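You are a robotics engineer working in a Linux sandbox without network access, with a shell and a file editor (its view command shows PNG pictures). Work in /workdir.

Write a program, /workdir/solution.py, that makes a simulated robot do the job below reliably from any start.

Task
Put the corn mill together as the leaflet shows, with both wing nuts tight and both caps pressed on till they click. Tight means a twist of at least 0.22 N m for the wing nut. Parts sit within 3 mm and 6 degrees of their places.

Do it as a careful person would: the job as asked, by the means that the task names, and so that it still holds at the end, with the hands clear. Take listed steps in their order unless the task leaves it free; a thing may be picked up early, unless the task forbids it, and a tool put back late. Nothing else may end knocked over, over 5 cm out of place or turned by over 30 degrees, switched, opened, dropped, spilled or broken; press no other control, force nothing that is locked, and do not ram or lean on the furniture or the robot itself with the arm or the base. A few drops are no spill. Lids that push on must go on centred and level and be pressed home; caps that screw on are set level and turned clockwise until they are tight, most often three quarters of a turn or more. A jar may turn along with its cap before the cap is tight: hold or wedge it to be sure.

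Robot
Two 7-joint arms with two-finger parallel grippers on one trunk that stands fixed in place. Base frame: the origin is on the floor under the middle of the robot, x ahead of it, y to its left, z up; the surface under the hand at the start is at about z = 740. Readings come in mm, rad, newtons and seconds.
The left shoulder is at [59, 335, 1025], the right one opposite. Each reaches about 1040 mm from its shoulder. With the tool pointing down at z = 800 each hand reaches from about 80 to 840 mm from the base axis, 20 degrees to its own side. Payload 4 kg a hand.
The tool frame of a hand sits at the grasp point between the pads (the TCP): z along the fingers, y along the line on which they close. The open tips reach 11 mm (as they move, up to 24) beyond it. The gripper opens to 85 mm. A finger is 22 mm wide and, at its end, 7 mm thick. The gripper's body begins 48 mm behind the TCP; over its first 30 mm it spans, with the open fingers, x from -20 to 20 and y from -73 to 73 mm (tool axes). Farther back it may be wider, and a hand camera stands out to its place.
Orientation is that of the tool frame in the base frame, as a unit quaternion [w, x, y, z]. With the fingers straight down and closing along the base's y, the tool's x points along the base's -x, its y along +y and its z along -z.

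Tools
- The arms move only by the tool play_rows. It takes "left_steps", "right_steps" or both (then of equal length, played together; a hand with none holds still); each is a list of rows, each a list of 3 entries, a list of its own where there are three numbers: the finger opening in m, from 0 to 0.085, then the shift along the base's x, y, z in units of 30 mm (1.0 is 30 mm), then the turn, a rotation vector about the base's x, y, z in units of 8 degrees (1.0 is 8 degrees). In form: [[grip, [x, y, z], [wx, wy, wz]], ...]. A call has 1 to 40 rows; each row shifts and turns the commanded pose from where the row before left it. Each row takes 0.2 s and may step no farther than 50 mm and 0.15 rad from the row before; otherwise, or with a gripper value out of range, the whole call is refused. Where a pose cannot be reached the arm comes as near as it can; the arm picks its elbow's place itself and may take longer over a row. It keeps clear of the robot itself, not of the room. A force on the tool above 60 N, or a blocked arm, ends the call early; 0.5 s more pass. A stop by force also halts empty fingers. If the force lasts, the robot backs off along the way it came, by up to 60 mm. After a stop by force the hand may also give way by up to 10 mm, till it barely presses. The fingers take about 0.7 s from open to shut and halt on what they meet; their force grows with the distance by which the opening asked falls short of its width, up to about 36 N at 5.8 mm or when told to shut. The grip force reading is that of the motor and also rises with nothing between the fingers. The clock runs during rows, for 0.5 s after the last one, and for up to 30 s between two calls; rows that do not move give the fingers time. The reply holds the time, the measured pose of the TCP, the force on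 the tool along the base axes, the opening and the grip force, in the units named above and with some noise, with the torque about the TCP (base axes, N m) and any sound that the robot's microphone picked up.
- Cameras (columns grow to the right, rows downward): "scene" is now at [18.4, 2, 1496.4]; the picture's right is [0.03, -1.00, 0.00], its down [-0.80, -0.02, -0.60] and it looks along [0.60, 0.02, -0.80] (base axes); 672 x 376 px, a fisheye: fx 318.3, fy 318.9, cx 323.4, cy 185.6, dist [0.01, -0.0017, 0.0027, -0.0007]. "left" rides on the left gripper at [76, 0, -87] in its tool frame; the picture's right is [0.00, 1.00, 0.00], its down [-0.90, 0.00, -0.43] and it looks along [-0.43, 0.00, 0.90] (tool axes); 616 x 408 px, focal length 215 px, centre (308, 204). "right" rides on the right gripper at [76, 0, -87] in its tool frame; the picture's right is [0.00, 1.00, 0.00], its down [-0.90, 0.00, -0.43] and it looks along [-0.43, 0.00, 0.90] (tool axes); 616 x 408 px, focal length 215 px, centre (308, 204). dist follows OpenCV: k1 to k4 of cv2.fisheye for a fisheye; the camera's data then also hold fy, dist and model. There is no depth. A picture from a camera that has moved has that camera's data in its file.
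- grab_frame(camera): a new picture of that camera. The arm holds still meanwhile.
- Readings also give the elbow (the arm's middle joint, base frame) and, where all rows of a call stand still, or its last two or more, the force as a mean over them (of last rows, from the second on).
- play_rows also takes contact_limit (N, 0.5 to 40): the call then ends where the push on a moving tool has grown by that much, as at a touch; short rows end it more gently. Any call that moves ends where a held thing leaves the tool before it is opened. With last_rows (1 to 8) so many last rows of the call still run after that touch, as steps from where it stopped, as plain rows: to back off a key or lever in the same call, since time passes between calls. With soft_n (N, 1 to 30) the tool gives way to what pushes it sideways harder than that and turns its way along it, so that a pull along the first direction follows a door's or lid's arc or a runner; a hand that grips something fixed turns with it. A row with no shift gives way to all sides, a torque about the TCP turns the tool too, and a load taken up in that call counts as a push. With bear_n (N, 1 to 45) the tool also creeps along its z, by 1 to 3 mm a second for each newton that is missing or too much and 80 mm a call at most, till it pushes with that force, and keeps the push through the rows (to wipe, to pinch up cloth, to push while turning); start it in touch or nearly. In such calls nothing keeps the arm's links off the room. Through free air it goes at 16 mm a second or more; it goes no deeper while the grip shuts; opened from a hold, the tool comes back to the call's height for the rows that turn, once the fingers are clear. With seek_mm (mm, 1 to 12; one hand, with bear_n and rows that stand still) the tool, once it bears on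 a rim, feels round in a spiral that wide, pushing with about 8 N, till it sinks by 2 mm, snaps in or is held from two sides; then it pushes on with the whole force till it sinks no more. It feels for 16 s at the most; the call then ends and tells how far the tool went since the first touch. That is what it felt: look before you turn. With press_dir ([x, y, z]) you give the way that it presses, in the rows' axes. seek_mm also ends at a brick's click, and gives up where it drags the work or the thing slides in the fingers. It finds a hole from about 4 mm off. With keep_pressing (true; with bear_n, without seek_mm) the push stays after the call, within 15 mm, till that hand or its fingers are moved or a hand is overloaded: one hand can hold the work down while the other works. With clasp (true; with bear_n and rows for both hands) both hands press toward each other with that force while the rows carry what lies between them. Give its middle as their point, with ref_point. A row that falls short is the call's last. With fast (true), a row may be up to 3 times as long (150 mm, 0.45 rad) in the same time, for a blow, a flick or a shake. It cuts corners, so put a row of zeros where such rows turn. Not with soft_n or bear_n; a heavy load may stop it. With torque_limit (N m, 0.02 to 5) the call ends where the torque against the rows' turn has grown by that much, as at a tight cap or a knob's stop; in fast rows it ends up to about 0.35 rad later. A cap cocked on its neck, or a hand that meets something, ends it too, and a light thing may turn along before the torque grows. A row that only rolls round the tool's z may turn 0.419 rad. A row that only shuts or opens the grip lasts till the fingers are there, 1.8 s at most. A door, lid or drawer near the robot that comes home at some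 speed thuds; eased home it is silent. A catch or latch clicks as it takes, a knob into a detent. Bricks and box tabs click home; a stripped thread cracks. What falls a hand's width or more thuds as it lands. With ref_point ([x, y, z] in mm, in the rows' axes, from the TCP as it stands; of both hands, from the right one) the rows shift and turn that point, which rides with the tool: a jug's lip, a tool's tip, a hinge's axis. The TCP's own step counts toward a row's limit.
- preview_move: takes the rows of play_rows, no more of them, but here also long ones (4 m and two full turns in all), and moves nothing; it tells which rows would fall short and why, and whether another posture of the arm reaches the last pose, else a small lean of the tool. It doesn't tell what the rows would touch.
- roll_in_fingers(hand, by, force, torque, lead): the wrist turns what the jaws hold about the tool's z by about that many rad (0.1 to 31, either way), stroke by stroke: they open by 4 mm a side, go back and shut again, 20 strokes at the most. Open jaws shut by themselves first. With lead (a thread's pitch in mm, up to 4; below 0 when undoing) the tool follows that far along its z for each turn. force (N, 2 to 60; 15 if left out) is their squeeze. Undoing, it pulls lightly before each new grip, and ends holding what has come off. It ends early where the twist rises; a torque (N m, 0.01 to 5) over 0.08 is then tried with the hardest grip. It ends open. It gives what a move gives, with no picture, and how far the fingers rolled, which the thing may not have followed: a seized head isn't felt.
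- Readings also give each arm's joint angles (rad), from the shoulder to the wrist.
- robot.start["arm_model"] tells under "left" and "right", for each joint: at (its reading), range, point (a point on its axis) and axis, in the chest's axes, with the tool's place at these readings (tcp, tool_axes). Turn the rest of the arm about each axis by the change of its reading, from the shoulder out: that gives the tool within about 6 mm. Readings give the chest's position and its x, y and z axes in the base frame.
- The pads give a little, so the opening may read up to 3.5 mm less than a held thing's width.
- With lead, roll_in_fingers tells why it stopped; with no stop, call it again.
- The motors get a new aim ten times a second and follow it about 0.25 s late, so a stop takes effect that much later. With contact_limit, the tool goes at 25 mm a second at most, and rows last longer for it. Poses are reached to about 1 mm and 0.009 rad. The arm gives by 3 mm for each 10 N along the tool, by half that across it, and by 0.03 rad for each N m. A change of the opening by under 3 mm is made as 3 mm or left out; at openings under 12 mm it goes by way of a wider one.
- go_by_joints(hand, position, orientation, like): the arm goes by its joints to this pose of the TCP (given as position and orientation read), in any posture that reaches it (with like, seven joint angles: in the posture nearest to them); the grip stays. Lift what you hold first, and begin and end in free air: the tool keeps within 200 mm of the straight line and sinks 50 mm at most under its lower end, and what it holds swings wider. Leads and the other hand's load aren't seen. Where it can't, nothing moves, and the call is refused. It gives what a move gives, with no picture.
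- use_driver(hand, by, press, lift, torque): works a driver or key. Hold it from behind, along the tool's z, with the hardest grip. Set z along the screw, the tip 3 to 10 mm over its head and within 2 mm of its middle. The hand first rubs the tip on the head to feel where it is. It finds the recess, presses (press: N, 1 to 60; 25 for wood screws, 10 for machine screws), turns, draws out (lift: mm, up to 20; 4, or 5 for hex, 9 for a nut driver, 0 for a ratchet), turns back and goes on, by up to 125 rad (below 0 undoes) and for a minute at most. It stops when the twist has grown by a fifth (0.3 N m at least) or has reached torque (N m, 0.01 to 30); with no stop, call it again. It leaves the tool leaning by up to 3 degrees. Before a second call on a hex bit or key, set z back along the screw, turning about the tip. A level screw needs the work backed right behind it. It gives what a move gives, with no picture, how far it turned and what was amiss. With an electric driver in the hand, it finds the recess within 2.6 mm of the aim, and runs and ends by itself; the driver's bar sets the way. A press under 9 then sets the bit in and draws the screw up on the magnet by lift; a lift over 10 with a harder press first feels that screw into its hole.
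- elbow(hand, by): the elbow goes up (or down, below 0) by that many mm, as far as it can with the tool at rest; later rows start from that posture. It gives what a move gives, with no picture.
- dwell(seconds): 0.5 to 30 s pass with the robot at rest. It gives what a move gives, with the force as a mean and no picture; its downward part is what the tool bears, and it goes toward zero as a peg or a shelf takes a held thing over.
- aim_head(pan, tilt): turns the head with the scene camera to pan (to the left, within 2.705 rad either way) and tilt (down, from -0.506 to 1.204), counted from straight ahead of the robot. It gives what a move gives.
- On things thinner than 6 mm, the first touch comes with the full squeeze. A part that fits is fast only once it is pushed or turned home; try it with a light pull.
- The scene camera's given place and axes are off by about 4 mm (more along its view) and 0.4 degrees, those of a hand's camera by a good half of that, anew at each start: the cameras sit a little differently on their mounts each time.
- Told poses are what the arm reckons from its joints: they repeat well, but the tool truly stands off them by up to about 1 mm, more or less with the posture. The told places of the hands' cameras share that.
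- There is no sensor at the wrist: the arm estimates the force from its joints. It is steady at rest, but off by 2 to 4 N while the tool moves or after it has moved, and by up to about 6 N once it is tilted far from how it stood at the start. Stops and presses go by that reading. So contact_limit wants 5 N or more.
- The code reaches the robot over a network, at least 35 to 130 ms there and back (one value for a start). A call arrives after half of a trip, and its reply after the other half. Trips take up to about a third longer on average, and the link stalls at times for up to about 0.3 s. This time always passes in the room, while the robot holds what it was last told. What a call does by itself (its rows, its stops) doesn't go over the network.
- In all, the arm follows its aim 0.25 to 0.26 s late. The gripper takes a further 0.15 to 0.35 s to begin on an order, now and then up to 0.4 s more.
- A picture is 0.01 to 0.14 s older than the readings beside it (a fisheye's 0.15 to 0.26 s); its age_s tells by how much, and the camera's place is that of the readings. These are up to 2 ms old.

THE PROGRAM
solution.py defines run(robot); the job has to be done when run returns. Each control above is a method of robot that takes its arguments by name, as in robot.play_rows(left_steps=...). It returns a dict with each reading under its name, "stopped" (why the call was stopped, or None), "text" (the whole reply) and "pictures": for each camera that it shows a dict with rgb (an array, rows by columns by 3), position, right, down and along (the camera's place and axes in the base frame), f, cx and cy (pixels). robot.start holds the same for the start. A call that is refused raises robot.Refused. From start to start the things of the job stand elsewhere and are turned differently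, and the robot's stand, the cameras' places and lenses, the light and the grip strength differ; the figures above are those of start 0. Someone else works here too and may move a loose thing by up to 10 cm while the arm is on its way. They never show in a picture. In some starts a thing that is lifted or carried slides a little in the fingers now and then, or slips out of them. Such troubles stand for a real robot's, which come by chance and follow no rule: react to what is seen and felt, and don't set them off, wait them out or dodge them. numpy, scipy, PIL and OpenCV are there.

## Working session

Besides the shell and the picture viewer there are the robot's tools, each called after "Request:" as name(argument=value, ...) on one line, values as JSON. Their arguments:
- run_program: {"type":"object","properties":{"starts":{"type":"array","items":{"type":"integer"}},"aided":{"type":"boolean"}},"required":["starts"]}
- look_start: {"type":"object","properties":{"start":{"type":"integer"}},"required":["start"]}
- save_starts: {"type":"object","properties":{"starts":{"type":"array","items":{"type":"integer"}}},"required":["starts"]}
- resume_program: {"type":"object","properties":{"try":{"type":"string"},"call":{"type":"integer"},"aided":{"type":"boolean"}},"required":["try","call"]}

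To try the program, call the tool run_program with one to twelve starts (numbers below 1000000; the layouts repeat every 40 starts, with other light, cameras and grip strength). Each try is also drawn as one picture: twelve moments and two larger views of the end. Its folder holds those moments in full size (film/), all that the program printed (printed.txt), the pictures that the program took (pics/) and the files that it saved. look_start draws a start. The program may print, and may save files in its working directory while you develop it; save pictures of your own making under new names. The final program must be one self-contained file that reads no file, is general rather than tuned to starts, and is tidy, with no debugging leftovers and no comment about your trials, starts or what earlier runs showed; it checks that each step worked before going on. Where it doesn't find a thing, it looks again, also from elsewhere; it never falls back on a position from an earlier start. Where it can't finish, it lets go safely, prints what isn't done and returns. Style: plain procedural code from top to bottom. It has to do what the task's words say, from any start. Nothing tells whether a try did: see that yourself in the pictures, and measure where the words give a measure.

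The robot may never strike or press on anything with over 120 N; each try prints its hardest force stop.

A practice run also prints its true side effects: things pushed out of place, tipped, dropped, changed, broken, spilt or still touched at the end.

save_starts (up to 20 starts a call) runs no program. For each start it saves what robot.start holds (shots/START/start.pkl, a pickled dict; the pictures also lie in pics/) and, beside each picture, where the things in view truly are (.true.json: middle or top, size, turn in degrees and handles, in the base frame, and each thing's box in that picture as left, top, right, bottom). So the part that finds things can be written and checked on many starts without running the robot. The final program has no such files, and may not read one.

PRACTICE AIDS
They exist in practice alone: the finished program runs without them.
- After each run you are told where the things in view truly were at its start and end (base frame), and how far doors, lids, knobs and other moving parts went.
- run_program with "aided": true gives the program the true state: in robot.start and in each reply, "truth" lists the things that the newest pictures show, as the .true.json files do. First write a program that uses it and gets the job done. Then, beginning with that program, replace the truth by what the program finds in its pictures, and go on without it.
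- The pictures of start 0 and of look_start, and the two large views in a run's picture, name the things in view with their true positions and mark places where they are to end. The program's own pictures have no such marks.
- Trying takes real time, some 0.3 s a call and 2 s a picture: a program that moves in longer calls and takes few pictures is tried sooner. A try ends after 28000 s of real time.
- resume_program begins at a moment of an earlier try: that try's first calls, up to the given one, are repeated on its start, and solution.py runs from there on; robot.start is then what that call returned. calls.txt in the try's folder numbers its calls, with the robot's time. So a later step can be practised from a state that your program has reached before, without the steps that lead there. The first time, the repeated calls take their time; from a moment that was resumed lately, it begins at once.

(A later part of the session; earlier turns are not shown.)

```bash
cd /workdir/dev && cat src/60_*
```

```text
# ---------------------------------------------------------------- choosing a grasp

LEANS = (0, 10, -10, 20, -20, 30, -30, 38, -38)
STEEP_LEANS = (*LEANS, 25, 45, -45, -52, -59, -65)

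# width: between the pads; low: of the finger tips over the part's foot; rim: how far from
# the axis a wall is gripped; yaws: the ways of gripping it (any, if there are none); skew:
# how far off these the pads still meet its hub; swing: how far it may have to be turned
# either way till its square fits; along: how far from its foot a fallen part is gripped,
# with low counted from what it lies on.
Hold = collections.namedtuple('Hold', 'width low rim yaws skew swing along leans', defaults=(0, (), 0, 0, 0, LEANS))
HOLDS = {
    'pan': Hold(3.2, 12, rim=74.5),
    'bed stone': Hold(26, 25.5, swing=50),
    'bush': Hold(22, 13),
    'spindle': Hold(6.9, 113.5, yaws=(0, 90, 180, 270)),
    'runner stone': Hold(55, 25.5, swing=14),
    'worm': Hold(22, 8),
    'hopper': Hold(4.5, 45, rim=50.5),
    'tube': Hold(18, 96),
    'bridge': Hold(32, 0, yaws=(0, 180)),
    'washer': Hold(16, -5, yaws=(0, 180), leans=(0, 10, -10)),
    'wing nut': Hold(16.8, 2, yaws=(0, 180), skew=18),
    'crank': Hold(22, 5, yaws=(0, 180), skew=14, swing=10),
    'black cap': Hold(20.8, 3),
    'grip': Hold(24, 20),
    'blue cap': Hold(14.4, 3),
}
WING_TIPS = Hold(37, 12.2, yaws=(90, 270))
SELF_RIGHTING = ('wing nut', 'black cap', 'blue cap')
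FLAT_WASHER = Hold(16, -1, along=1, leans=(0,))
FALLEN_GRIPS = {'wing nut': (37, 16), 'bush': (22, 17), 'worm': (22, 18), 'grip': (24, 28), 'tube': (18, 104),
                'spindle': (6.9, 121), 'black cap': (20.8, 13), 'blue cap': (14.4, 12)}

# yaw: against the part's own; side: picks a bowl's wall, or an edge of the pads; gap: on the way in.
Grasp = collections.namedtuple('Grasp', 'hand hold yaw lean side gap')


def holds_of(kind, frame):
    """The holds that suit a part as it rests, the best first."""
    if is_lying(frame):
        width, along = FALLEN_GRIPS[kind]
        return [Hold(width, 1, yaws=(90, 270), along=along, leans=STEEP_LEANS)]
    if kind == 'washer' and lowest(kind, frame) < MAT + 3.5:
        return [FLAT_WASHER]
    return [HOLDS[kind], WING_TIPS] if kind == 'wing nut' else [HOLDS[kind]]


def floor_of(kind, frame, hold):
    return lowest(kind, frame) if hold.along else frame[2, 3]


def grasp_pose(kind, frame, grasp):
    """The tool's pose for gripping a part that rests at frame."""
    hold, yaw, lean = grasp.hold, heading_of(frame) + grasp.yaw, np.radians(grasp.lean)
    height = hold.low + 6 * np.cos(lean) + 11 * abs(np.sin(lean))
    point = np.r_[apply(frame, (hold.along or height) * UP)[:2], floor_of(kind, frame, hold) + height]
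    aside = [0, grasp.side * hold.rim, 0] if hold.rim else [6 * grasp.side or 3.6 * np.sign(lean), 0, 0]
    return tool_pose(point + apply(pose(yaw=yaw), aside), yaw, grasp.lean) @ pose(z=6 - tip_reach(hold.width))


def grasps_of(job, thing):
    """All ways to grip a part, each with a cost of its own, the cheapest first."""
    kind, frame, ways = thing['kind'], thing['pose'], []
    own = heading_of(frame)
    first = 0 if LOOKS[kind].period or is_lying(frame) else yaw_of(job['mat']) + 90 - own
    for rank, hold in enumerate(holds_of(kind, frame)):
        for hand, yaw, skew in itertools.product(SIDES, hold.yaws or range(0, 360, 15), {-hold.skew, 0, hold.skew}):
            yaw += first + skew
            cost = 3 * rank + 0.4 * (hand != job['at work']) + abs(skew) / 10
            cost += 10 * abs(frame[:3, 2] @ pose(yaw=own + yaw)[:3, 1])
            cost += sum(3 * (abs(wrap(own + yaw - missed, period)) < 40)
                        for missed in thing['misses'] for period in (180, 360))
            for lean, margin in itertools.product(hold.leans, (20, 8)):
                sides = (1, -1) if hold.rim else (0,) if hold.yaws or hold.swing or abs(lean) > 20 else (0, 1, -1)
                more = (lean / 22) ** 2 + 20 / margin + 3 * (kind == 'spindle' and lean < 0)
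                ways += [(cost + more + 2 * abs(side), Grasp(hand, hold, yaw, lean, side, hold.width + margin))
                         for side in sides]
    return sorted(ways)


def leaflet_cloud(job):
    """Points on the slope behind the mat where the leaflet may lean."""
    along, high = np.mgrid[-400:400:20, 0:280:20].reshape(2, -1)
    return apply(job['mat'], np.c_[along, 125 + 0.55 * high, high])


def surroundings(job, thing, place, level):
    """The points of the mat and of the other things that are near a place and over a level."""
    cloud = np.vstack([obstacles(job, thing), apply(job['mat'], MAT_CLOUD)])
    return cloud[(cloud[:, 2] > level) & (length(cloud[:, :2] - place[:2]) < 340)]


def pose_cost(job, hand, tool, lift, gaps, cloud):
    """How awkward it is to come straight down to a pose from lift above it; inf if impossible."""
    arm = job['arms'][hand]
    if hand_depths(tool, gaps[0])[2:].min() < MAT + 4 or not -67 < lean_of(tool) < 47:
        return np.inf
    cost = max(strain(arm, tool), strain(arm, shifted(tool, lift * UP)))
    if cost == np.inf:
        return cost
    room = min(clearance(cloud, shifted(tool, up * UP), gap) for gap in gaps for up in (0, 25, 60))
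    if room < 1.5:
        return np.inf
    return cost + 12 / room + max(0, 20 - clearance(leaflet_cloud(job), tool, max(gaps))) / 6


def spins_of(kind, key):
    """The turns that a key allows (any, if it is 0), with their costs: the crank would have to be swung back."""
    return {spin: 10 + abs(wrap(spin)) / 30 if kind == 'crank' and spin else 0 for spin in range(0, 360, key or 15)}


def seat_cost(job, hand, hold, tool, seat, lift, cloud):
    """Like pose_cost, with room to turn the part to and fro on its seat."""
    tools = [turned(tool, turn * UP, seat[:3, 3]) for turn in {-hold.swing, 0, hold.swing}]
    return max(pose_cost(job, hand, tool, lift, [hold.width, hold.width + 12], cloud) for tool in tools)


def plan_grasp(job, thing, seat, key, lift):
    """The cost, grasp and end pose of the easiest way to bring a part down from lift over seat."""
    kind, frame = thing['kind'], thing['pose']
    hold = holds_of(kind, frame)[0]
    here, there = (surroundings(job, thing, place[:3, 3], floor_of(kind, place, hold) + max(hold.low - 1, 1))
                   for place in (frame, seat))
    if kind == 'crank':
        here = np.vstack([here, apply(frame, HULLS[kind][HULLS[kind][:, 2] > 25])])
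    ends = [(turned(seat, spin * UP, middle_of(kind, seat)), cost) for spin, cost in spins_of(kind, key).items()]
    best, placing = (np.inf, None, None), {}
    for picking, grasp in grasps_of(job, thing):
        if picking >= best[0]:
            break
        hand, tool = grasp.hand, grasp_pose(kind, frame, grasp)
        picking += pose_cost(job, hand, tool, 60, [grasp.hold.width, grasp.gap], here)
        for end, cost in ends if picking < best[0] else []:
            final = end @ inverse(frame) @ tool
            name = (hand, grasp.hold, grasp.side, round(yaw_of(final) / 3), round(lean_of(final) / 2))
            if name not in placing:
                placing[name] = seat_cost(job, hand, grasp.hold, final, end, lift, there)
            cost += picking + placing[name] + abs(wrap(yaw_of(final) - yaw_of(tool))) / 900
            if cost < best[0]:
                best = (cost, grasp, end)
    note('   plan', kind, best[0], best[1] and best[1]._replace(hold=best[1].hold.width), best[2])  # DBG
    return best


# ---------------------------------------------------------------- picking a part

def seek_again(job, thing):
    """Looks for a part that is not where it was: round that place, then all over the mat."""
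    kind, last, fits = thing['kind'], thing['pose'], []
    if last is not None:
        thing['pose'], thing['last place'] = None, middle_of(kind, last)
    places = [apply(job['mat'], [x, y, 0]) for x in (380, 190, 0, -190, -380) for y in (-150, 40)]
    if thing['last place'] is not None:
        near = np.r_[thing['last place'][:2], MAT]
        places = [near, *sorted(places, key=lambda place: length(place - near))]
    for place in places:
        hand = 'left' if place[1] > job['base']['pose'][1, 3] else 'right'
        views = [view for yaws in ((180, 150, 210), (90, 60, 30), (270, 240, 0))
                 for view in look_at(job, hand, place, 270 + HEIGHTS[kind], yaws)]
        if views:
            fits += find_parts(views, kind, 1, around(place, 175), known_things(job), job['mat'], ROLLS.get(kind))
        note('   seek', kind, place, [view['n'] for view in views], *fits[-1:])  # DBG
        if fits and best_fit(fits)[0] > SURE:
            break
    if not fits:
        raise Trouble(f'the {kind} is not to be found')
    thing['pose'] = best_fit(fits)[1]
    thing['confirmed'] = last is not None and length((thing['pose'] - last)[:3, 3]) < 4
    if not thing['confirmed']:
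        thing['misses'] = []


def sight(job, thing, views):
    """Measures a loose part anew, with two views also how it rests; tells if it is still there."""
    kind, known = thing['kind'], known_things(job, thing)
    lying = is_lying(thing['pose'])
    fit = fit_near(views, kind, thing['pose'], (-4, 0, 4) if LOOKS[kind].period or lying else (0,), known)
    if len(views) > 1:
        fits = [fit_askew(views, kind, fit, known)]
        if lying or fits[0][0] < SURE:
            rolls = (0, *ROLLS.get(kind, ()))
            score, frame = fit_resting(views, kind, middle_of(kind, fit[1]), known, job['mat'], rolls)
            fits.append((score - 0.1, frame))
        fit = best_fit(fits)
    matches = [match([view], kind, fit[1], known) for view in views]
    note('   sight', kind, [view['n'] for view in views], round(fit[0], 2), np.array(matches), fit[1], (fit[1] - thing['pose'])[:3, 3])  # DBG
    if fit[0] < (FAIR if len(views) > 1 else 0.7 * FAIR) or matches[-1] < 0.3 * matches[0]:
        return thing['confirmed']
    thing['pose'] = fit[1]
    return True


def side_look(job, hand, tool, gap, offsets):
    """A free pose higher up than the given one, and to its side by one of the offsets."""
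    arm, cloud = job['arms'][hand], obstacles(job)
    tools = [within_reach(arm, shifted(tool, up * UP + offset * tool[:3, 1]))
             for up in (60, 100, 140, 180) for offset in offsets]
    costs = [min(strain(arm, trial), 50) + trial[2, 3] / 30
             + max(0, 25 - clearance(cloud, trial, gap, job['loads'][hand])) ** 2 / 5 for trial in tools]
    return tools[np.argmin(costs)]


def is_holding(job, hand, hold):
    return hold.width - 2.5 < gap_now(job, hand) < hold.width + 3


def approach(job, thing, grasp, hover):
    """Brings the hand over a part, looking at it on the way; tells if it rests as was planned for."""
    kind, hand, planned, views = thing['kind'], grasp.hand, thing['pose'], []
    offset = 75 + HEIGHTS[kind] / 2 * (not is_lying(planned))
    for _ in range(2):
        tool = shifted(grasp_pose(kind, thing['pose'], grasp), hover * UP)
        if not views:
            travel(job, hand, side_look(job, hand, tool, grasp.gap, (offset, -offset)), grasp.gap)
        elif not travel(job, hand, tool, grasp.gap):
            thing['misses'].append(yaw_of(tool))
            return False
        views.append(photograph(job, hand))
        if not sight(job, thing, views):
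            seek_again(job, thing)
            return False
    return length(turn_between(planned, thing['pose'])) < 12


def gripped_pose(job, thing, view):
    """Where a part is once the pads have shut on it and set it square."""
    kind, frame, tool = thing['kind'], thing['pose'], view['tool']
    axis, closing = frame[:3, 2], tool[:3, 1]
    square = np.degrees(np.cross(axis, unit(axis - (axis @ closing) * closing)))
    frame = turned(frame, square, apply(tool, [0, 0, 18]))
    frame = refine_resting([view], kind, frame, known_things(job, thing), 1.7)
    if kind == 'spindle':
        frame = turned(frame, wrap(yaw_of(tool) - heading_of(frame), 90) * UP, apply(frame, 121 * UP))
    return frame


def pick(job, thing, grasp):
    """Takes a part; tells if it has it, or if that has to be tried again."""
    kind, hand, hold = thing['kind'], grasp.hand, grasp.hold
    use_hand(job, hand)
    hover = min(np.ptp(apply(thing['pose'], HULLS[kind])[:, 2]) - hold.low + 14, 58)
    if not approach(job, thing, grasp, hover):
        return False
    tool = grasp_pose(kind, thing['pose'], grasp)
    move(job, hand, shifted(tool, hover * UP))
    if descend(job, hand, tool):
        rise(job, hand, 1.5)
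    if tool_now(job, hand)[2, 3] < tool[2, 3] + 4:
        set_grip(job, hand, 0.0)
    thing['confirmed'] = False
    if not is_holding(job, hand, hold):
        note('   missed', kind, gap_now(job, hand), tool_now(job, hand)[:3, 3] - tool[:3, 3], photograph(job, hand)['n'])  # DBG
        thing['misses'].append(yaw_of(tool))
        set_grip(job, hand, max(grasp.gap, gap_now(job, hand)))
        rise(job, hand, hover)
        if len(thing['misses']) == 2:
            seek_again(job, thing)
        return False
    view = photograph(job, hand)
    frame = gripped_pose(job, thing, view)
    note('   gripped', kind, view['n'], gap_now(job, hand), 'moved', (frame - thing['pose'])[:3, 3], 'held', (inverse(view['tool']) @ frame)[:3, 3], round(match([view], kind, frame), 2))  # DBG
    thing['hold'], thing['held'], thing['taken from'] = hold, inverse(view['tool']) @ frame, frame
    job['loads'][hand] = thing
    rise(job, hand, 40, 8)
    if not is_holding(job, hand, hold):
        lose_load(job, hand)
    return True


def let_go(job, hand, back):
    """Opens the fingers a little and draws the hand straight up by back."""
    thing, job['loads'][hand] = job['loads'][hand], None
    set_grip(job, hand, thing['hold'].width + 12)
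    rise(job, hand, back)


def set_down(job, hand, goal):
    """Sets the held part down at a pose on the mat."""
    thing = job['loads'][hand]
    if not travel(job, hand, shifted(goal @ inverse(thing['held']), 40 * UP)):
        raise Trouble(f"the {thing['kind']} cannot be set down")
    follow_load(job, hand, photograph(job, hand))
    descend(job, hand, shifted(goal @ inverse(thing['held']), -1.5 * UP))
    if thing['kind'] not in SMALL and thing['pose'][2, 3] > goal[2, 3] + 3:
        bear(job, hand, 8, seek_mm=4)
    let_go(job, hand, 50)
    thing['pose'] = goal


def free_spots(job, kind):
    """Three places on the mat with room for a part, far from other things and near the mill."""
    known, cloud = known_things(job), np.vstack([obstacles(job), apply(job['mat'], MAT_CLOUD)])[::3]
    costs = {}
    for x, y in itertools.product(range(-400, 401, 20), range(-180, 61, 20)):
        place = apply(job['mat'], [x, y, 0])
        room = (length((cloud - place)[:, :2]) - 0.4 * (cloud[:, 2] - MAT)).min() - RADII[kind]
        room = min(room, length(place - job['base']['pose'][:3, 3]) - RADII['pan'] - RADII[kind] - 20)
        if room > 8 + HEIGHTS[kind] / 3 and not is_taken(place, known):
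            costs[tuple(place)] = np.hypot(x, y + 120) / 15 - min(room, 30 + HEIGHTS[kind] / 3)
    spots = []
    for place in map(np.array, sorted(costs, key=costs.get)):
        if all(length(place - spot) > 110 for spot in spots):
            spots.append(place)
    return spots[:3]


def better_rests(kind, frame):
    """The rolls, best first, at which a part can be put down, each with its key for spins."""
    roll = roll_of(frame) % 360
    if kind not in ('spindle', 'washer'):
        yield 0, 0
    if is_lying(frame):
        if kind in SELF_RIGHTING:
            yield 25, 0
        yield 90, 180
        if 100 < roll < 150:
            yield roll, 180


def lay_out(job, thing):
    """Stands a part in the open, or lays it so that it can be stood up next; tells if there is a way to."""
    kind = thing['kind']
    for (roll, key), spot in itertools.product(better_rests(kind, thing['pose']), free_spots(job, kind)):
        _, grasp, goal = plan_grasp(job, thing, resting(kind, spot, MAT, roll), key, 50)
        if grasp:
            if pick(job, thing, grasp):
                set_down(job, grasp.hand, goal)
                thing['misses'] = []
                if not is_lying(goal):
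                    thing['pose'] = pose(*spot, heading_of(goal))
            return True
    return False


def loose_near(job, place, reach):
    """The loose parts that come within reach of a place, the nearest first."""
    loose = [thing for thing in job['things'] if not thing['fitted'] and thing['pose'] is not None]
    depths = [depth_within(place, thing['kind'], thing['pose']) for thing in loose]
    return [loose[i] for i in np.argsort(depths)[::-1] if depths[i] > -reach]


def rearrange(job, thing):
    """Makes a part easier to take by laying it out, or else one of its neighbours."""
    others = [other for other in loose_near(job, middle_of(thing['kind'], thing['pose']), 110) if other is not thing]
    if not any(lay_out(job, mover) for mover in [thing, *others]):
        raise Trouble(f"no hand can bring the {thing['kind']} to its place")


def clear_round_mill(job):
    """Lays out the parts that stand where the pan is to go, or too near for the fingers."""
    for _ in range(5):
        middle = job['base']['pose'][:3, 3]
        near = [thing for thing in loose_near(job, middle, RADII['pan'] + 18) if thing['kind'] in SMALL]
        if not any(lay_out(job, thing) for thing in near + loose_near(job, middle, RADII['pan'] + 5)):
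            return
```

```bash
cd /workdir/dev && cat src/70_*
```

```text
# ---------------------------------------------------------------- fitting a part

# on: the part that guides it; x: where along that part; mouth and seat: heights over the
# base's foot at which its foot meets the guide and ends; key: between turns that fit.
Step = collections.namedtuple('Step', 'kind on x mouth seat key')
STEPS = [
    Step('pan', 'base', 0, 24, 16, 0),
    Step('bed stone', 'base', 0, 32, 24, 0),
    Step('bush', 'bed stone', 0, 62, 50, 0),
    Step('spindle', 'bush', 0, 70, 48, 90),
    Step('runner stone', 'spindle', 0, 168, 48, 90),
    Step('worm', 'spindle', 0, 192, 88, 0),
    Step('hopper', 'runner stone', 0, 86, 72, 0),
    Step('tube', 'base', -POST_X, 165, 16, 0),
    Step('tube', 'base', POST_X, 165, 16, 0),
    Step('bridge', 'spindle', 0, 192, 138, 180),
    Step('bush', 'spindle', 0, 192, 136, 0),
    Step('washer', 'base', -POST_X, 165, 148.5, 0),
    Step('washer', 'base', POST_X, 165, 148.5, 0),
    Step('wing nut', 'base', -POST_X, 165, 157.2, 0),
    Step('wing nut', 'base', POST_X, 165, 157.2, 0),
    Step('crank', 'spindle', 0, 192, 160, 90),
    Step('black cap', 'spindle', 0, 192, 182, 0),
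    Step('grip', 'crank', PIN_X, 236, 182, 0),
    Step('blue cap', 'crank', PIN_X, 236, 226, 0),
]


def fitted_things(job, *kinds):
    return [thing for thing in job['things'] if thing['fitted'] and thing['kind'] in kinds]


def guide_of(job, step):
    return min(fitted_things(job, step.on), key=lambda thing: thing['pose'][2, 3])


def on_loose_spindle(job, step):
    """Till its upper bush is in, the spindle can lean."""
    return step.on == 'spindle' and len(fitted_things(job, 'bush')) < 2


def seat_pose(job, step, height):
    """The upright pose on the guide at a height over the base's foot.

    A part meets a leaning spindle at its tip, and then draws it upright.
    """
    guide, base = guide_of(job, step)['pose'] @ pose(step.x), job['base']['pose']
    place = apply(guide, (base[2, 3] + height - guide[2, 3]) * UP)
    if on_loose_spindle(job, step):
        share = np.interp(step.mouth - height, (17, 22), (1, 0))
        place = share * apply(guide, HEIGHTS['spindle'] * UP) + (1 - share) * base[:3, 3]
    turn = wrap(yaw_of(guide) - yaw_of(base), 90) if step.on == 'spindle' and HOLDS[step.kind].swing else 0
    return pose(*place[:2], base[2, 3] + height, yaw_of(base) + turn)


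def hover_height(job, step):
    """The height over the base's foot at which the part is clear of all that is under it."""
    mill = [apply(thing['pose'], HULLS[thing['kind']]) for thing in fitted_things(job, *LOOKS)]
    seat = seat_pose(job, step, step.mouth)
    cloud = apply(inverse(seat), np.vstack(mill))
    cloud = cloud[(cloud[:, 2] > 0) & (length(cloud[:, :2]) < RADII[step.kind] + 6)]
    under = [point[2] for point in cloud if depth_within(point, step.kind, np.eye(4)) > -6]
    return step.mouth + max(under, default=0) + 20


def carry_along(things, before, after):
    for thing in things:
        thing['pose'] = after @ inverse(before) @ thing['pose']


def measure_group(job, things, views, slack, followers=()):
    """Fits things that move as one, the first of them setting the axes, and moves followers along."""
    (kind, frame), *riders = [(thing['kind'], thing['pose']) for thing in things]
    fitted = refine(views, kind, frame, slack, known_things(job, *things), frame, riders=riders)
    note('   measured', kind, views[-1]['n'], apply(fitted, [PIN_X * (kind == 'crank'), 0, HEIGHTS[kind]]) - apply(frame, [PIN_X * (kind == 'crank'), 0, HEIGHTS[kind]]), fitted if kind == 'base' else inverse(job['base']['pose']) @ fitted, round(match(views, kind, fitted, known_things(job, *things)), 2))  # DBG
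    carry_along(followers or things, frame, fitted)


def measure_lean(job, spindle, views):
    """Finds the top of the loose spindle and leans its pose to there."""
    upright = pose(*job['base']['pose'][:2, 3], spindle['pose'][2, 3], yaw_of(spindle['pose']))
    others = known_things(job, spindle)
    top = search(views, 'spindle top', upright, 12, 1, others=others, blur=0.8)
    top = refine(views, 'spindle top', top, [1, 1, 0, 0, 0, 0], others, reaches=(2, 1.5, 1.5))
    note('   lean', [view['n'] for view in views], (top - upright)[:2, 3], match(views, 'spindle top', top, others), match(views, 'spindle top', upright, others))  # DBG
    if match(views, 'spindle top', top, others) > 0.15:
        lean = np.degrees(np.cross(UP, (top - upright)[:3, 3]) / 115)
        spindle['pose'] = turned(upright, lean, apply(upright, 10 * UP))


def crank_group(job):
    return fitted_things(job, 'crank', 'grip', 'blue cap')


def measure_crank(job, views):
    group = crank_group(job)
    frame = group[0]['pose']
    carry_along(group, frame, search(views, 'crank', frame, 0, 1, range(-30, 31, 2), known_things(job, *group)))
    measure_group(job, group, views, [0.5, 0.5, 0.3, 0.7, 0.5, 3])


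def measure_mill(job, step, views):
    """Measures the mill, then the part of it that guides the next one."""
    guide, mill = guide_of(job, step), fitted_things(job, *LOOKS)
    measure_group(job, fitted_things(job, 'base', 'bridge'), views, [1, 1, 0, 0, 0, 0.3], mill)
    if step.on == 'crank':
        measure_crank(job, views)
    elif on_loose_spindle(job, step):
        measure_lean(job, guide, views)
    elif step.on == 'spindle':
        measure_group(job, [guide], views, [0.1, 0.1, 0, 0.3, 0.3, 3])
    elif step.on != 'base':
        measure_group(job, [guide], views, [0.7, 0.7, 0, 0, 0, 0])
    elif step.x:
        post = guide['pose'] @ pose(step.x)
        frame = refine(views, 'post', post, [0.5, 0.5, 0, 0, 0, 0], known_things(job, guide), reaches=(2, 1.5, 1.5))
        note('   post', (frame - post)[:2, 3], round(match(views, 'post', frame, known_things(job, guide)), 2))  # DBG
        carry_along(mill, post, frame)


def mill_has_moved(job, hand, views):
    """If the views do not show the base in its place, looks for it from higher up."""
    frame, others = job['base']['pose'], known_things(job, job['base'])
    if match(views, 'base', refine_resting(views, 'base', frame, others, 1), others) > 0.2:
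        return False
    views = [view for yaws in ((180, 150, 210), (90, 60, 30)) for view in look_at(job, hand, frame[:3, 3], 520, yaws)]
    found = search(views, 'base', frame, 120, 4, range(-40, 41, 2), blur=1.6)
    found = refine_resting(views, 'base', found, [])
    note('   mill moved?', found, (found - frame)[:2, 3], match(views, 'base', found), match(views, 'base', frame))  # DBG
    if match(views, 'base', found) > match(views, 'base', frame) + 0.1:
        carry_along(fitted_things(job, *LOOKS), frame, found)
    return True


def follow_load(job, hand, view):
    """Checks that the part is still in the fingers, and if it has slid down between them."""
    thing = job['loads'][hand]
    if not is_holding(job, hand, thing['hold']):
        lose_load(job, hand)
    kind, views, others = thing['kind'], [dict(view, load=[])], known_things(job)
    stayed, slid = (search(views, kind, view['tool'] @ thing['held'], 0, 1, others=others, lifts=lifts, blur=0.5)
                    for lifts in (np.arange(-1, 1.1, 0.5), np.arange(-12, 6.1, 0.5)))
    gain = match(views, kind, slid, others) - match(views, kind, stayed, others)
    note('   load', view['n'], 'slide', (slid - view['tool'] @ thing['held'])[2, 3], 'gain', round(gain, 2), 'SLID' * int(gain > 0.17))  # DBG
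    if gain > 0.17:
        thing['held'] = inverse(view['tool']) @ slid
    thing['pose'] = view['tool'] @ thing['held']


def load_pose(job, hand):
    return tool_now(job, hand) @ job['loads'][hand]['held']


def load_height(job, hand):
    return load_pose(job, hand)[2, 3] - job['base']['pose'][2, 3]


def tool_for(job, hand, step, spin, height):
    """The tool's pose that has the held part on its guide at a height."""
    return seat_pose(job, step, height) @ pose(yaw=spin) @ inverse(job['loads'][hand]['held'])


def easiest_spin(job, hand, step):
    """The held part's turn against its seat that suits the hand best."""
    thing, seat = job['loads'][hand], seat_pose(job, step, step.seat)
    cloud = surroundings(job, thing, seat[:3, 3], seat[2, 3] + max(thing['hold'].low, 1))
    lift, costs = hover_height(job, step) - step.seat, spins_of(step.kind, step.key or 5)
    for spin in costs:
        tool = tool_for(job, hand, step, spin, step.seat)
        costs[spin] += seat_cost(job, hand, thing['hold'], tool, seat, lift, cloud)
        costs[spin] += abs(wrap(yaw_of(tool) - yaw_of(tool_now(job, hand)))) / 900
    if min(costs.values()) == np.inf:
        raise Trouble(f'the {step.kind} sits badly in the fingers')
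    return min(costs, key=costs.get)


def bring_over(job, hand, step):
    """Brings the part over its place and measures both; returns its turn against the seat's own."""
    for checked in (False, True):
        spin = easiest_spin(job, hand, step)
        tool, views = tool_for(job, hand, step, spin, hover_height(job, step)), []
        sides = [(90,), (-90,)] if on_loose_spindle(job, step) else [(75, -75)] * (step.on == 'crank')
        for offsets in sides:
            travel(job, hand, side_look(job, hand, tool, gap_now(job, hand), offsets))
            views.append(photograph(job, hand))
        if not travel(job, hand, tool):
            raise Trouble('the hand did not get over the mill')
        views.append(photograph(job, hand))
        follow_load(job, hand, views[-1])
        if checked or not mill_has_moved(job, hand, views):
            measure_mill(job, step, views)
            return spin


def end_height(step):
    """A washer is let go early, since the finger tips stand out under it."""
    return step.seat + 7 * (step.kind == 'washer')


def is_down(job, hand, step):
    off = length((load_pose(job, hand) - seat_pose(job, step, step.seat))[:2, 3])
    return load_height(job, hand) < end_height(step) + 3 and off < 4.5


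def lower(job, hand, step, spin, keep_aside=0):
    """Lowers the part along its guide till it bears on something, coming back to the guide's axis."""
    end = end_height(step)
    for _ in range(4):
        start = load_height(job, hand)
        aside = (job['aims'][hand] - tool_for(job, hand, step, spin, start))[:3, 3] * [1, 1, 0]
        heights = np.r_[np.arange(start - 3, end + 4, -3), np.arange(min(start - 1, end + 4), end - 5, -1), end - 5]
        path = [shifted(tool_for(job, hand, step, spin, height), aside * share)
                for height, share in zip(heights, np.linspace(1, keep_aside, len(heights)))]
        stopped = play(job, hand, rows_along([job['aims'][hand], *path], job['grip'][hand]), contact_limit=9)
        note('   lower', step.seat, '->', round(load_height(job, hand), 1), (load_pose(job, hand) - seat_pose(job, step, load_height(job, hand)))[:2, 3])  # DBG
        if not stopped or is_down(job, hand, step) or load_height(job, hand) > start - 1.5:
            return


def peck(job, hand, step, spin):
    """Tries places round the aim, lifting between them, so that the crank is not dragged along."""
    for radius, angles in ((1.2, range(0, 360, 90)), (2.2, range(22, 360, 45))):
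        for angle in angles:
            rise(job, hand, 4)
            move(job, hand, shifted(tool_for(job, hand, step, spin, step.mouth + 4), radius * pose(yaw=angle)[:3, 0]))
            lower(job, hand, step, spin, keep_aside=1)
            if is_down(job, hand, step):
                return


def twist(job, hand, swing):
    """Turns the held part to and fro under a light push till its square drops in."""
    height, start = load_height(job, hand), yaw_of(job['aims'][hand])
    for end in np.repeat([swing, -swing, 0], 2):
        aim, middle = job['aims'][hand], load_pose(job, hand)[:3, 3]
        turn = wrap(start + end - yaw_of(aim))
        if abs(turn) > 2 and load_height(job, hand) > height - 4:
            turns = np.linspace(0, turn, min(int(abs(turn) / 2) + 2, 41))
            path = [turned(aim, part * UP, middle) for part in turns]
            bear(job, hand, 8, rows_along(path, job['grip'][hand]), torque_limit=0.3)
    return wrap(yaw_of(job['aims'][hand]) - start)


def work_down(job, hand, step, spin, swing):
    """Takes the part down its guide, feeling its way where it catches; tells if it got to its seat."""
    move(job, hand, tool_for(job, hand, step, spin, hover_height(job, step) - 14))
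    catches = 0
    while catches < 2:
        height = load_height(job, hand)
        lower(job, hand, step, spin)
        follow_load(job, hand, photograph(job, hand))
        if not is_down(job, hand, step) and step.kind == 'blue cap':
            peck(job, hand, step, spin)
        if not is_down(job, hand, step) and swing:
            spin += twist(job, hand, swing)
        if not is_down(job, hand, step):
            bear(job, hand, 10, seek_mm=4)
            note('   sought', round(load_height(job, hand), 1), (load_pose(job, hand) - seat_pose(job, step, load_height(job, hand)))[:2, 3])  # DBG
        if is_down(job, hand, step):
            return True
        catches += load_height(job, hand) > height - 3
    return False


def set_true(job, hand, step):
    """Brings a part that can still shift on its seat back to the mill's axis, and square with the base."""
    frame, base = load_pose(job, hand), job['base']['pose']
    turn = wrap(yaw_of(base) - yaw_of(frame), step.key) if step.key else 0
    shift = (base - frame)[:3, 3] * [1, 1, 0] * (step.kind != 'crank')
    note('   true', shift[:2], turn)  # DBG
    if abs(turn) > 1.5 or length(shift) > 0.9:
        rise(job, hand, 2)
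        glide(job, hand, shifted(turned(job['aims'][hand], turn * UP, frame[:3, 3]), shift), 6, contact_limit=15)
        descend(job, hand, shifted(job['aims'][hand], -2 * UP))


def slide_on(job, hand, step):
    """Threads the held part on its guide and takes it down to its seat."""
    for wider in (1, 3):
        spin = bring_over(job, hand, step)
        if work_down(job, hand, step, spin, min(HOLDS[step.kind].swing * wider, 50)):
            if step.kind in ('runner stone', 'worm', 'hopper', 'crank'):
                set_true(job, hand, step)
            return
        rise(job, hand, hover_height(job, step) - load_height(job, hand), 6)
    raise Trouble(f'the {step.kind} does not go down')


def is_on_seat(job, hand, step, thing):
    """Measures the mill with its new part; if that does not show from above, looks from the sides."""
    over = job['aims'][hand]
    for offsets in ((), (80,), (-80,)):
        if offsets:
            travel(job, hand, side_look(job, hand, over, gap_now(job, hand), offsets))
        views, others = [photograph(job, hand)], known_things(job, thing)
        measure_mill(job, step, views)
        if step.kind != 'bridge':
            lean = 1.0 * (step.kind == 'spindle')
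            measure_group(job, [thing], views, [0.7, 0.7, 0, lean, lean, 2 * bool(LOOKS[step.kind].period)])
        frame = search(views, step.kind, thing['pose'], 1, 1, others=others, lifts=range(-2, 3), blur=0.5)
        note('   home', views[0]['n'], likeness(views, step.kind, frame, others))  # DBG
        if likeness(views, step.kind, frame, others) > 0.35:
            return True
    return False


def leave_on_seat(job, hand, step):
    """Lets the part go and sees that it is home."""
    thing, guide = job['loads'][hand], guide_of(job, step)
    frame = pose(*seat_pose(job, step, step.seat)[:3, 3], yaw_of(thing['pose']))
    if step.on == 'crank':
        frame[:3, :3] = guide['pose'][:3, :3]
    if on_loose_spindle(job, step):
        driver = frame if step.kind == 'runner stone' else guide['pose']
        guide['pose'] = pose(*frame[:2, 3], guide['pose'][2, 3], yaw_of(driver))
    let_go(job, hand, 25)
    thing['pose'], thing['fitted'] = frame, True
    if not is_on_seat(job, hand, step, thing):
        thing.update({'pose': None, 'fitted': False, 'last place': frame[:3, 3]})
        raise Trouble(f'the {step.kind} is not on its seat')
```

```bash
cd /workdir/dev && cat src/80_* src/90_*; cat t_main.py build.py dbg.py
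```

```text
# ---------------------------------------------------------------- nuts, crank and caps

CAPS = ('black cap', 'blue cap')
NUT_HOME, NUT_STROKES = 149.6, 11
FORK_GAP, WING_GAP, WEIGHT_GAP = 19.5, 44.0, 33.5
STROKE = 194.0


def easiest_slant(job, point):
    """The hand and the least outward lean, as a rotation vector, that can roll over point."""
    for lean, hand in itertools.product(range(0, 22, 2), sorted(SIDES, key=lambda hand: hand != job['at work'])):
        arm = job['arms'][hand]
        outward = unit((point - arm['shoulder']) * [1, 1, 0])
        slant = lean * np.cross(outward, UP)
        yaw = np.degrees(np.arctan2(outward[1], outward[0])) + 180
        if strain(arm, turned(tool_pose(point + 25 * UP, yaw), slant, point)) < 1.5:
            return hand, slant, yaw
    raise Trouble('no hand reaches over the mill')


def roll(job, hand, by, sink=0.0, **options):
    """Rolls the tool round its own axis, clockwise from above if by is over 0."""
    start = job['aims'][hand]
    shares = np.linspace(0, 1, int(abs(by) / 6.6) + 2)
    path = [shifted(start @ pose(yaw=by * share), -sink * share * UP) for share in shares]
    return play(job, hand, rows_along(path, job['grip'][hand]), **options)


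def twist_reading(job, hand):
    play(job, hand, still_rows(job['grip'][hand], 3))
    return job['reply'][hand + '_torque'][2]


def tighten(job, hand):
    """Tells the twist that the nut has borne: the torque in the grip less that out of it."""
    set_grip(job, hand, FORK_GAP + 10)
    free = twist_reading(job, hand)
    set_grip(job, hand, 0.0)
    for _ in range(8):
        loaded = twist_reading(job, hand)
        note('      twist', round(loaded - free, 2), gap_now(job, hand))  # DBG
        if loaded - free > 0.36:
            break
        roll(job, hand, 1.5)
    else:
        loaded = twist_reading(job, hand)
    set_grip(job, hand, FORK_GAP + 10)
    return loaded - twist_reading(job, hand)


def measure_nut(job, hand, nut):
    """Measures a nut's turn and height on its post; tells its height over the base's foot."""
    views, others = [photograph(job, hand)], known_things(job, nut)
    home = pose(*nut['pose'][:2, 3], job['base']['pose'][2, 3] + NUT_HOME)
    nut['pose'] = search(views, 'wing nut', home, 0, 1, range(0, 180, 4), others, np.arange(-1, 9.6, 0.5), 0.5)
    note('   nut', views[0]['n'], nut['pose'], round(match(views, 'wing nut', nut['pose'], others), 2))  # DBG
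    return nut['pose'][2, 3] - job['base']['pose'][2, 3]


def screw_down(job, nut):
    """Drives a nut by its wings, half a turn at a time, with the fingers as a loose fork."""
    hand, slant, middle = easiest_slant(job, apply(nut['pose'], 13 * UP))
    use_hand(job, hand)
    yaw = middle + wrap(yaw_of(nut['pose']) - middle, 180)
    fork = tool_pose(apply(nut['pose'], (27 + 0.35 * length(slant)) * UP), yaw)
    fork = turned(fork, slant, apply(nut['pose'], 13 * UP))
    travel(job, hand, shifted(fork, 22 * UP), WING_GAP)
    move(job, hand, fork, 4, contact_limit=9)
    left = yaw - middle + STROKE / 2
    for stroke in range(30):
        set_grip(job, hand, FORK_GAP)
        before, height = job['aims'][hand], nut['pose'][2, 3]
        if roll(job, hand, left, torque_limit=0.38):
            twist = tighten(job, hand)
            note('   TWIST', twist)  # DBG
            if twist > 0.28:
                set_grip(job, hand, WING_GAP)
                home = measure_nut(job, hand, nut) < NUT_HOME + 2.5 or stroke >= NUT_STROKES
                rise(job, hand, 35)
                if home:
                    return
                raise Trouble('a wing nut binds before it is down')
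            left -= (-turn_between(before, job['aims'][hand])[2] + 20) % 360 - 20
            if left > 3:
                continue
        else:
            left = 0
        set_grip(job, hand, WING_GAP)
        roll(job, hand, -STROKE)
        left += STROKE
        measure_nut(job, hand, nut)
        move(job, hand, shifted(job['aims'][hand], (nut['pose'][2, 3] - height) * UP))
    rise(job, hand, 35)
    raise Trouble('a wing nut does not get tight')


def swing_plan(job, turn):
    """The hand, and its poses, for leading the crank's counterweight through a turn."""
    crank = crank_group(job)[0]
    frame, hold = crank['pose'], Hold(WEIGHT_GAP, 24.5)
    places = [apply(frame @ pose(yaw=part), [WEIGHT_X, 0, 0]) for part in np.linspace(0, turn, int(abs(turn) / 2) + 3)]
    cloud, plans = surroundings(job, crank, frame[:3, 3], frame[2, 3] + hold.low), []
    for hand, half, skew, lean in itertools.product(SIDES, (0, 180), (0, 20, -20), LEANS):
        grasp = Grasp(hand, hold, yaw_of(frame) + turn / 2 + half + skew, lean, 0, 0)
        tools = [grasp_pose('crank', pose(*place), grasp) for place in places]
        cost = max(pose_cost(job, hand, tool, 25, [WEIGHT_GAP], cloud) for tool in (tools[0], tools[-1]))
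        plans.append((cost + (lean / 22) ** 2 + abs(skew) / 5, hand, tools))
    return min(plans, key=lambda plan: plan[0])


def swing_crank(job):
    """Turns the crank to where the leaflet has it, with the fingers loose about its counterweight."""
    for _ in range(4):
        frame = crank_group(job)[0]['pose']
        turn = np.clip(wrap(yaw_of(job['base']['pose']) - yaw_of(frame)), -95, 95)
        note('   swing', turn)  # DBG
        if abs(turn) < 3:
            return
        cost, hand, tools = swing_plan(job, turn + 1.5 * np.sign(turn))
        if cost == np.inf:
            return
        use_hand(job, hand)
        if travel(job, hand, shifted(tools[0], 25 * UP), WEIGHT_GAP + 14) and not descend(job, hand, tools[0]):
            set_grip(job, hand, WEIGHT_GAP)
            play(job, hand, rows_along(tools, WEIGHT_GAP), contact_limit=20)
            set_grip(job, hand, WEIGHT_GAP + 14)
            weight = apply(tool_now(job, hand) @ inverse(tools[0]) @ frame, [WEIGHT_X, 0, 0])
            x, y, _ = apply(inverse(frame), weight) / WEIGHT_X
            carry_along(crank_group(job), frame, turned(frame, np.degrees(np.arctan2(y, x)) * UP, frame[:3, 3]))
        rise(job, hand, 55)
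        measure_crank(job, [photograph(job, hand)])


def clicks(job):
    """How many catches have been heard to take, less those heard to let go."""
    return sum(sound in ('snap', 'click') for sound in job['sounds']) - job['sounds'].count('pop')


def press_cap(job, cap, most=45):
    """Presses on a cap with the shut fingers, harder and harder till it clicks; tells the force."""
    top = apply(cap['pose'], (HEIGHTS[cap['kind']] + 2) * UP)
    hand, slant, yaw = easiest_slant(job, top)
    use_hand(job, hand)
    yaw += np.clip(wrap(yaw_of(job['aims'][hand]) - yaw), -90, 90)
    tool = turned(tool_pose(top + tip_reach(0) * UP, yaw), slant, top)
    travel(job, hand, shifted(tool, 12 * UP))
    set_grip(job, hand, 0.0)
    heard = len(job['sounds'])
    move(job, hand, shifted(tool, -6 * UP), 2, contact_limit=8)
    for force in range(10, most + 1, 5):
        bear(job, hand, force, still_rows(0, 6))
        note('   pressed', force, (tool_now(job, hand) - tool)[:3, 3])  # DBG
        if {'snap', 'click'} & set(job['sounds'][heard:]):
            break
    rise(job, hand, 25, 3)
    set_grip(job, hand, 60.0)
    measure_crank(job, [photograph(job, hand)])
    return force


def snap_on(job, cap):
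    """Presses a cap home; a push on the crank's pin may lever the cap on its hub loose again."""
    caps = fitted_things(job, *CAPS)
    cap['force'] = press_cap(job, cap, 15 if clicks(job) >= len(caps) else 45)
    for other in caps:
        if other is not cap and 'pop' in job['sounds']:
            press_cap(job, other, min(other['force'] + 5, 45))
    if clicks(job) < len(caps):
        raise Trouble(f"the {cap['kind']} does not click")


# ---------------------------------------------------------------- the job

def plan_fitting(job, thing, step):
    """The cost and grasp for bringing a part to its seat; a small one has to stand for that."""
    if is_lying(thing['pose']) and thing['kind'] in SMALL:
        return np.inf, None
    seat = seat_pose(job, step, step.seat)
    return plan_grasp(job, thing, seat, step.key, hover_height(job, step) - step.seat)[:2]


def fetch(job, step):
    """Picks up a loose part for the step; tells with which hand."""
    loose = [thing for thing in things_of(job, step.kind) if not thing['fitted']]
    for _ in range(8):
        if all(thing['pose'] is None for thing in loose):
            seek_again(job, loose[0])
        plans = [(*plan_fitting(job, thing, step), thing) for thing in loose if thing['pose'] is not None]
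        _, grasp, thing = min(plans, key=lambda plan: plan[0])
        if grasp is None:
            rearrange(job, thing)
        elif pick(job, thing, grasp):
            return grasp.hand
    raise Trouble(f'the {step.kind} could not be picked up')


def put_back(job, hand):
    """Sets the held part down: a small one in the open, else where it was taken from."""
    thing = job['loads'][hand]
    kind, goals = thing['kind'], [thing['taken from']]
    if kind in SMALL and not is_lying(goals[0]):
        goals = [pose(*spot, yaw) for spot in free_spots(job, kind) for yaw in range(0, 360, 30)] or goals
    costs = [seat_cost(job, hand, thing['hold'], goal @ inverse(thing['held']), goal, 40,
                       surroundings(job, thing, goal[:3, 3], MAT + 1)) for goal in goals]
    set_down(job, hand, goals[np.argmin(costs)] if min(costs) < np.inf else thing['taken from'])


def empty_hands(job):
    for hand in SIDES:
        if job['loads'][hand]:
            put_back(job, hand)


def place_part(job, step):
    """Brings the step's part to its seat, with new tries after a mishap."""
    for tries_left in (3, 2, 1, 0):
        try:
            empty_hands(job)
            if step.kind == 'pan':
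                clear_round_mill(job)
            hand = fetch(job, step)
            thing = job['loads'][hand]
            checkpoint(job, step)  # DBG
            slide_on(job, hand, step)
            leave_on_seat(job, hand, step)
            return hand, thing
        except Trouble as trouble:
            note('TROUBLE', trouble, photograph(job, job['at work'])['n'])  # DBG
            if not tries_left:
                raise
            print(f'Trying again: {trouble}.')


def do_step(job, step):
    checkpoint(job, step)  # DBG
    if step.kind == CAPS[0]:
        job['sounds'] = []
    hand, thing = place_part(job, step)
    if step.kind == 'wing nut':
        screw_down(job, thing)
    elif step.kind in CAPS:
        snap_on(job, thing)
    else:
        rise(job, hand, max(hover_height(job, step) - step.seat - 25, 10), 25)
    if step.kind in ('crank', 'blue cap'):
        swing_crank(job)


def clear_hands(job):
    """Sets down what is still held and takes both hands away from the work."""
    try:
        empty_hands(job)
        for hand in SIDES:
            if 'rest' in job['arms'][hand]:
                park(job, hand)
    except (Trouble, job['robot'].Refused) as trouble:
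        print(f'The hands are not clear: {trouble}.')


def run(robot):
    job, done = new_job(robot), 0
    try:
        survey(job)
        for step in STEPS:
            do_step(job, step)
            done += 1
        print('The mill is together, both wing nuts are tight and both caps have clicked.')
    except (Trouble, robot.Refused) as trouble:
        print(f"Stopped: {trouble}. Not done: {', '.join(step.kind for step in STEPS[done:])}.")
    clear_hands(job)
def run(robot):
    import traceback, base64
    robot = spy(robot); job = new_job(robot); first = 0
    try:
        if STATE:
            state, first, DBG['calls'], DBG['n'] = pickle.loads(base64.b64decode(STATE)); job.update(state)
            for t in job['things']:
                if 'hold' in t: t['hold'] = Hold(*t['hold'])
        else:
            survey(job)
        for step in STEPS[first:LAST + 1]:
            do_step(job, step)
        if LAST + 1 < len(STEPS): checkpoint(job, STEPS[LAST + 1])
        else:
            look_at(job, 'right', job['base']['pose'][:3, 3] + 170 * UP, 230, (180, 150), (55, 50, 45, 40))
            clear_hands(job)
            print('END')
    except Exception:
        note(traceback.format_exc()); print(traceback.format_exc()[-100:])
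# build.py final | build.py [last=N] [from=RUN:TAG] [extra.py ...]
import sys,glob,base64,pickle
src=''.join(open(f).read() for f in sorted(glob.glob('/workdir/dev/src/*.py')))
opt=dict(a.split('=') for a in sys.argv[1:] if '=' in a);extra=[a for a in sys.argv[1:] if a.endswith('.py')] or ['/workdir/dev/t_main.py']
if sys.argv[1:]==['final']:
    src=''.join(l for l in src.splitlines(True) if not l.rstrip().endswith('# DBG'))
else:
    state=None
    if 'from' in opt:
        r,t=opt['from'].split(':');d=glob.glob(f'/workdir/runs/{r}')[0];raw=open(f'{d}/ck{t}.pkl','rb').read();state=base64.b64encode(raw);print('resume',d.split('/')[-1],'call',pickle.loads(raw)[2])
    src+=open('/workdir/dev/dbg.py').read()+f'\n\nSTATE={state!r}\nLAST={opt.get("last",99)}\n'+''.join('\n\n'+open(f).read() for f in extra)
compile(src,'s','exec');open('/workdir/solution.py','w').write(src);print(src.count('\n'),'lines')


np.set_printoptions(precision=2, suppress=True, linewidth=200, legacy='1.25')
DBG = {'n': 0, 'calls': 0, 'last': {}, 't': 0}
KNOWN = ('t:', 'left_', 'right_', 'chest', 'head pan', 'left joints', 'right joints', 'stops so far')


import copyreg
copyreg.pickle(Hold, lambda hold: (tuple, (list(hold),)))


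def tilt_of(frame):
    return np.degrees(np.arccos(np.clip(frame[2, 2], -1, 1)))


def note(*a):
    def f(x):
        if isinstance(x, np.ndarray) and x.shape == (4, 4):
            return '<%.1f %.1f %.1f yaw %.1f tilt %.1f>' % (*x[:3, 3], heading_of(x), tilt_of(x))
        if isinstance(x, (float, np.floating)):
            return '%.4g' % x
        if isinstance(x, tuple):
            return '(' + ' '.join(map(f, x)) + ')'
        return ' '.join(str(x).split()) if isinstance(x, np.ndarray) else str(x)
    with open('log.txt', 'a') as o:
        o.write(' '.join(map(f, a)) + '\n')


def spy(robot):
    class Spy:
        start = robot.start
        Refused = robot.Refused
        def __getattr__(self, name):
            def call(**k):
                r = getattr(robot, name)(**k)
                DBG['calls'] += 1
                DBG['last'] = r
                DBG['t'] = r.get('t', DBG['t'])
                return r
            return call
    return Spy()


def trace(job, hand, options):
    r = job['reply']
    extra = [l for l in r['text'].split('\n') if l and not l.startswith(KNOWN)]
    if options or extra or r['stopped']:
        note('    #%d' % DBG['calls'], r['t'], hand[0], ' '.join('%s=%s' % (k[:4], v) for k, v in options.items() if k not in ('press_dir', 'ref_point')), np.array(r[hand + '_position']), 'yaw %.1f' % yaw_of(tool_now(job, hand)), 'F', np.array(r[hand + '_force']), 'Tz', r[hand + '_torque'][2], 'gap', r[hand + '_finger_gap'], '|', ' / '.join(extra)[:300])


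def keep(job, hand, picture, view):
    DBG['n'] += 1
    view['n'] = DBG['n']
    p = dict(picture, rgb=cv2.imencode('.png', picture['rgb'])[1])
    pickle.dump(dict(picture=p, hand=hand, tool=view['tool'], gap=view['gap'], mount=job['mounts'].get(hand, np.eye(4)), truth=DBG['last'].get('truth'), call=DBG['calls'],
                     things=[dict(t) for t in job['things']]), open('v%03d.pkl' % DBG['n'], 'wb'))


def checkpoint(job, step):
    i = STEPS.index(step)
    tag = '%d%s' % (i, 'h' if any(job['loads'].values()) else '')
    note('== step', tag, step.kind, 'call', DBG['calls'], 't', DBG['t'])
    pickle.dump(({k: v for k, v in job.items() if k not in ('robot', 'reply')}, i, DBG['calls'], DBG['n']), open('ck%s.pkl' % tag, 'wb'))
```

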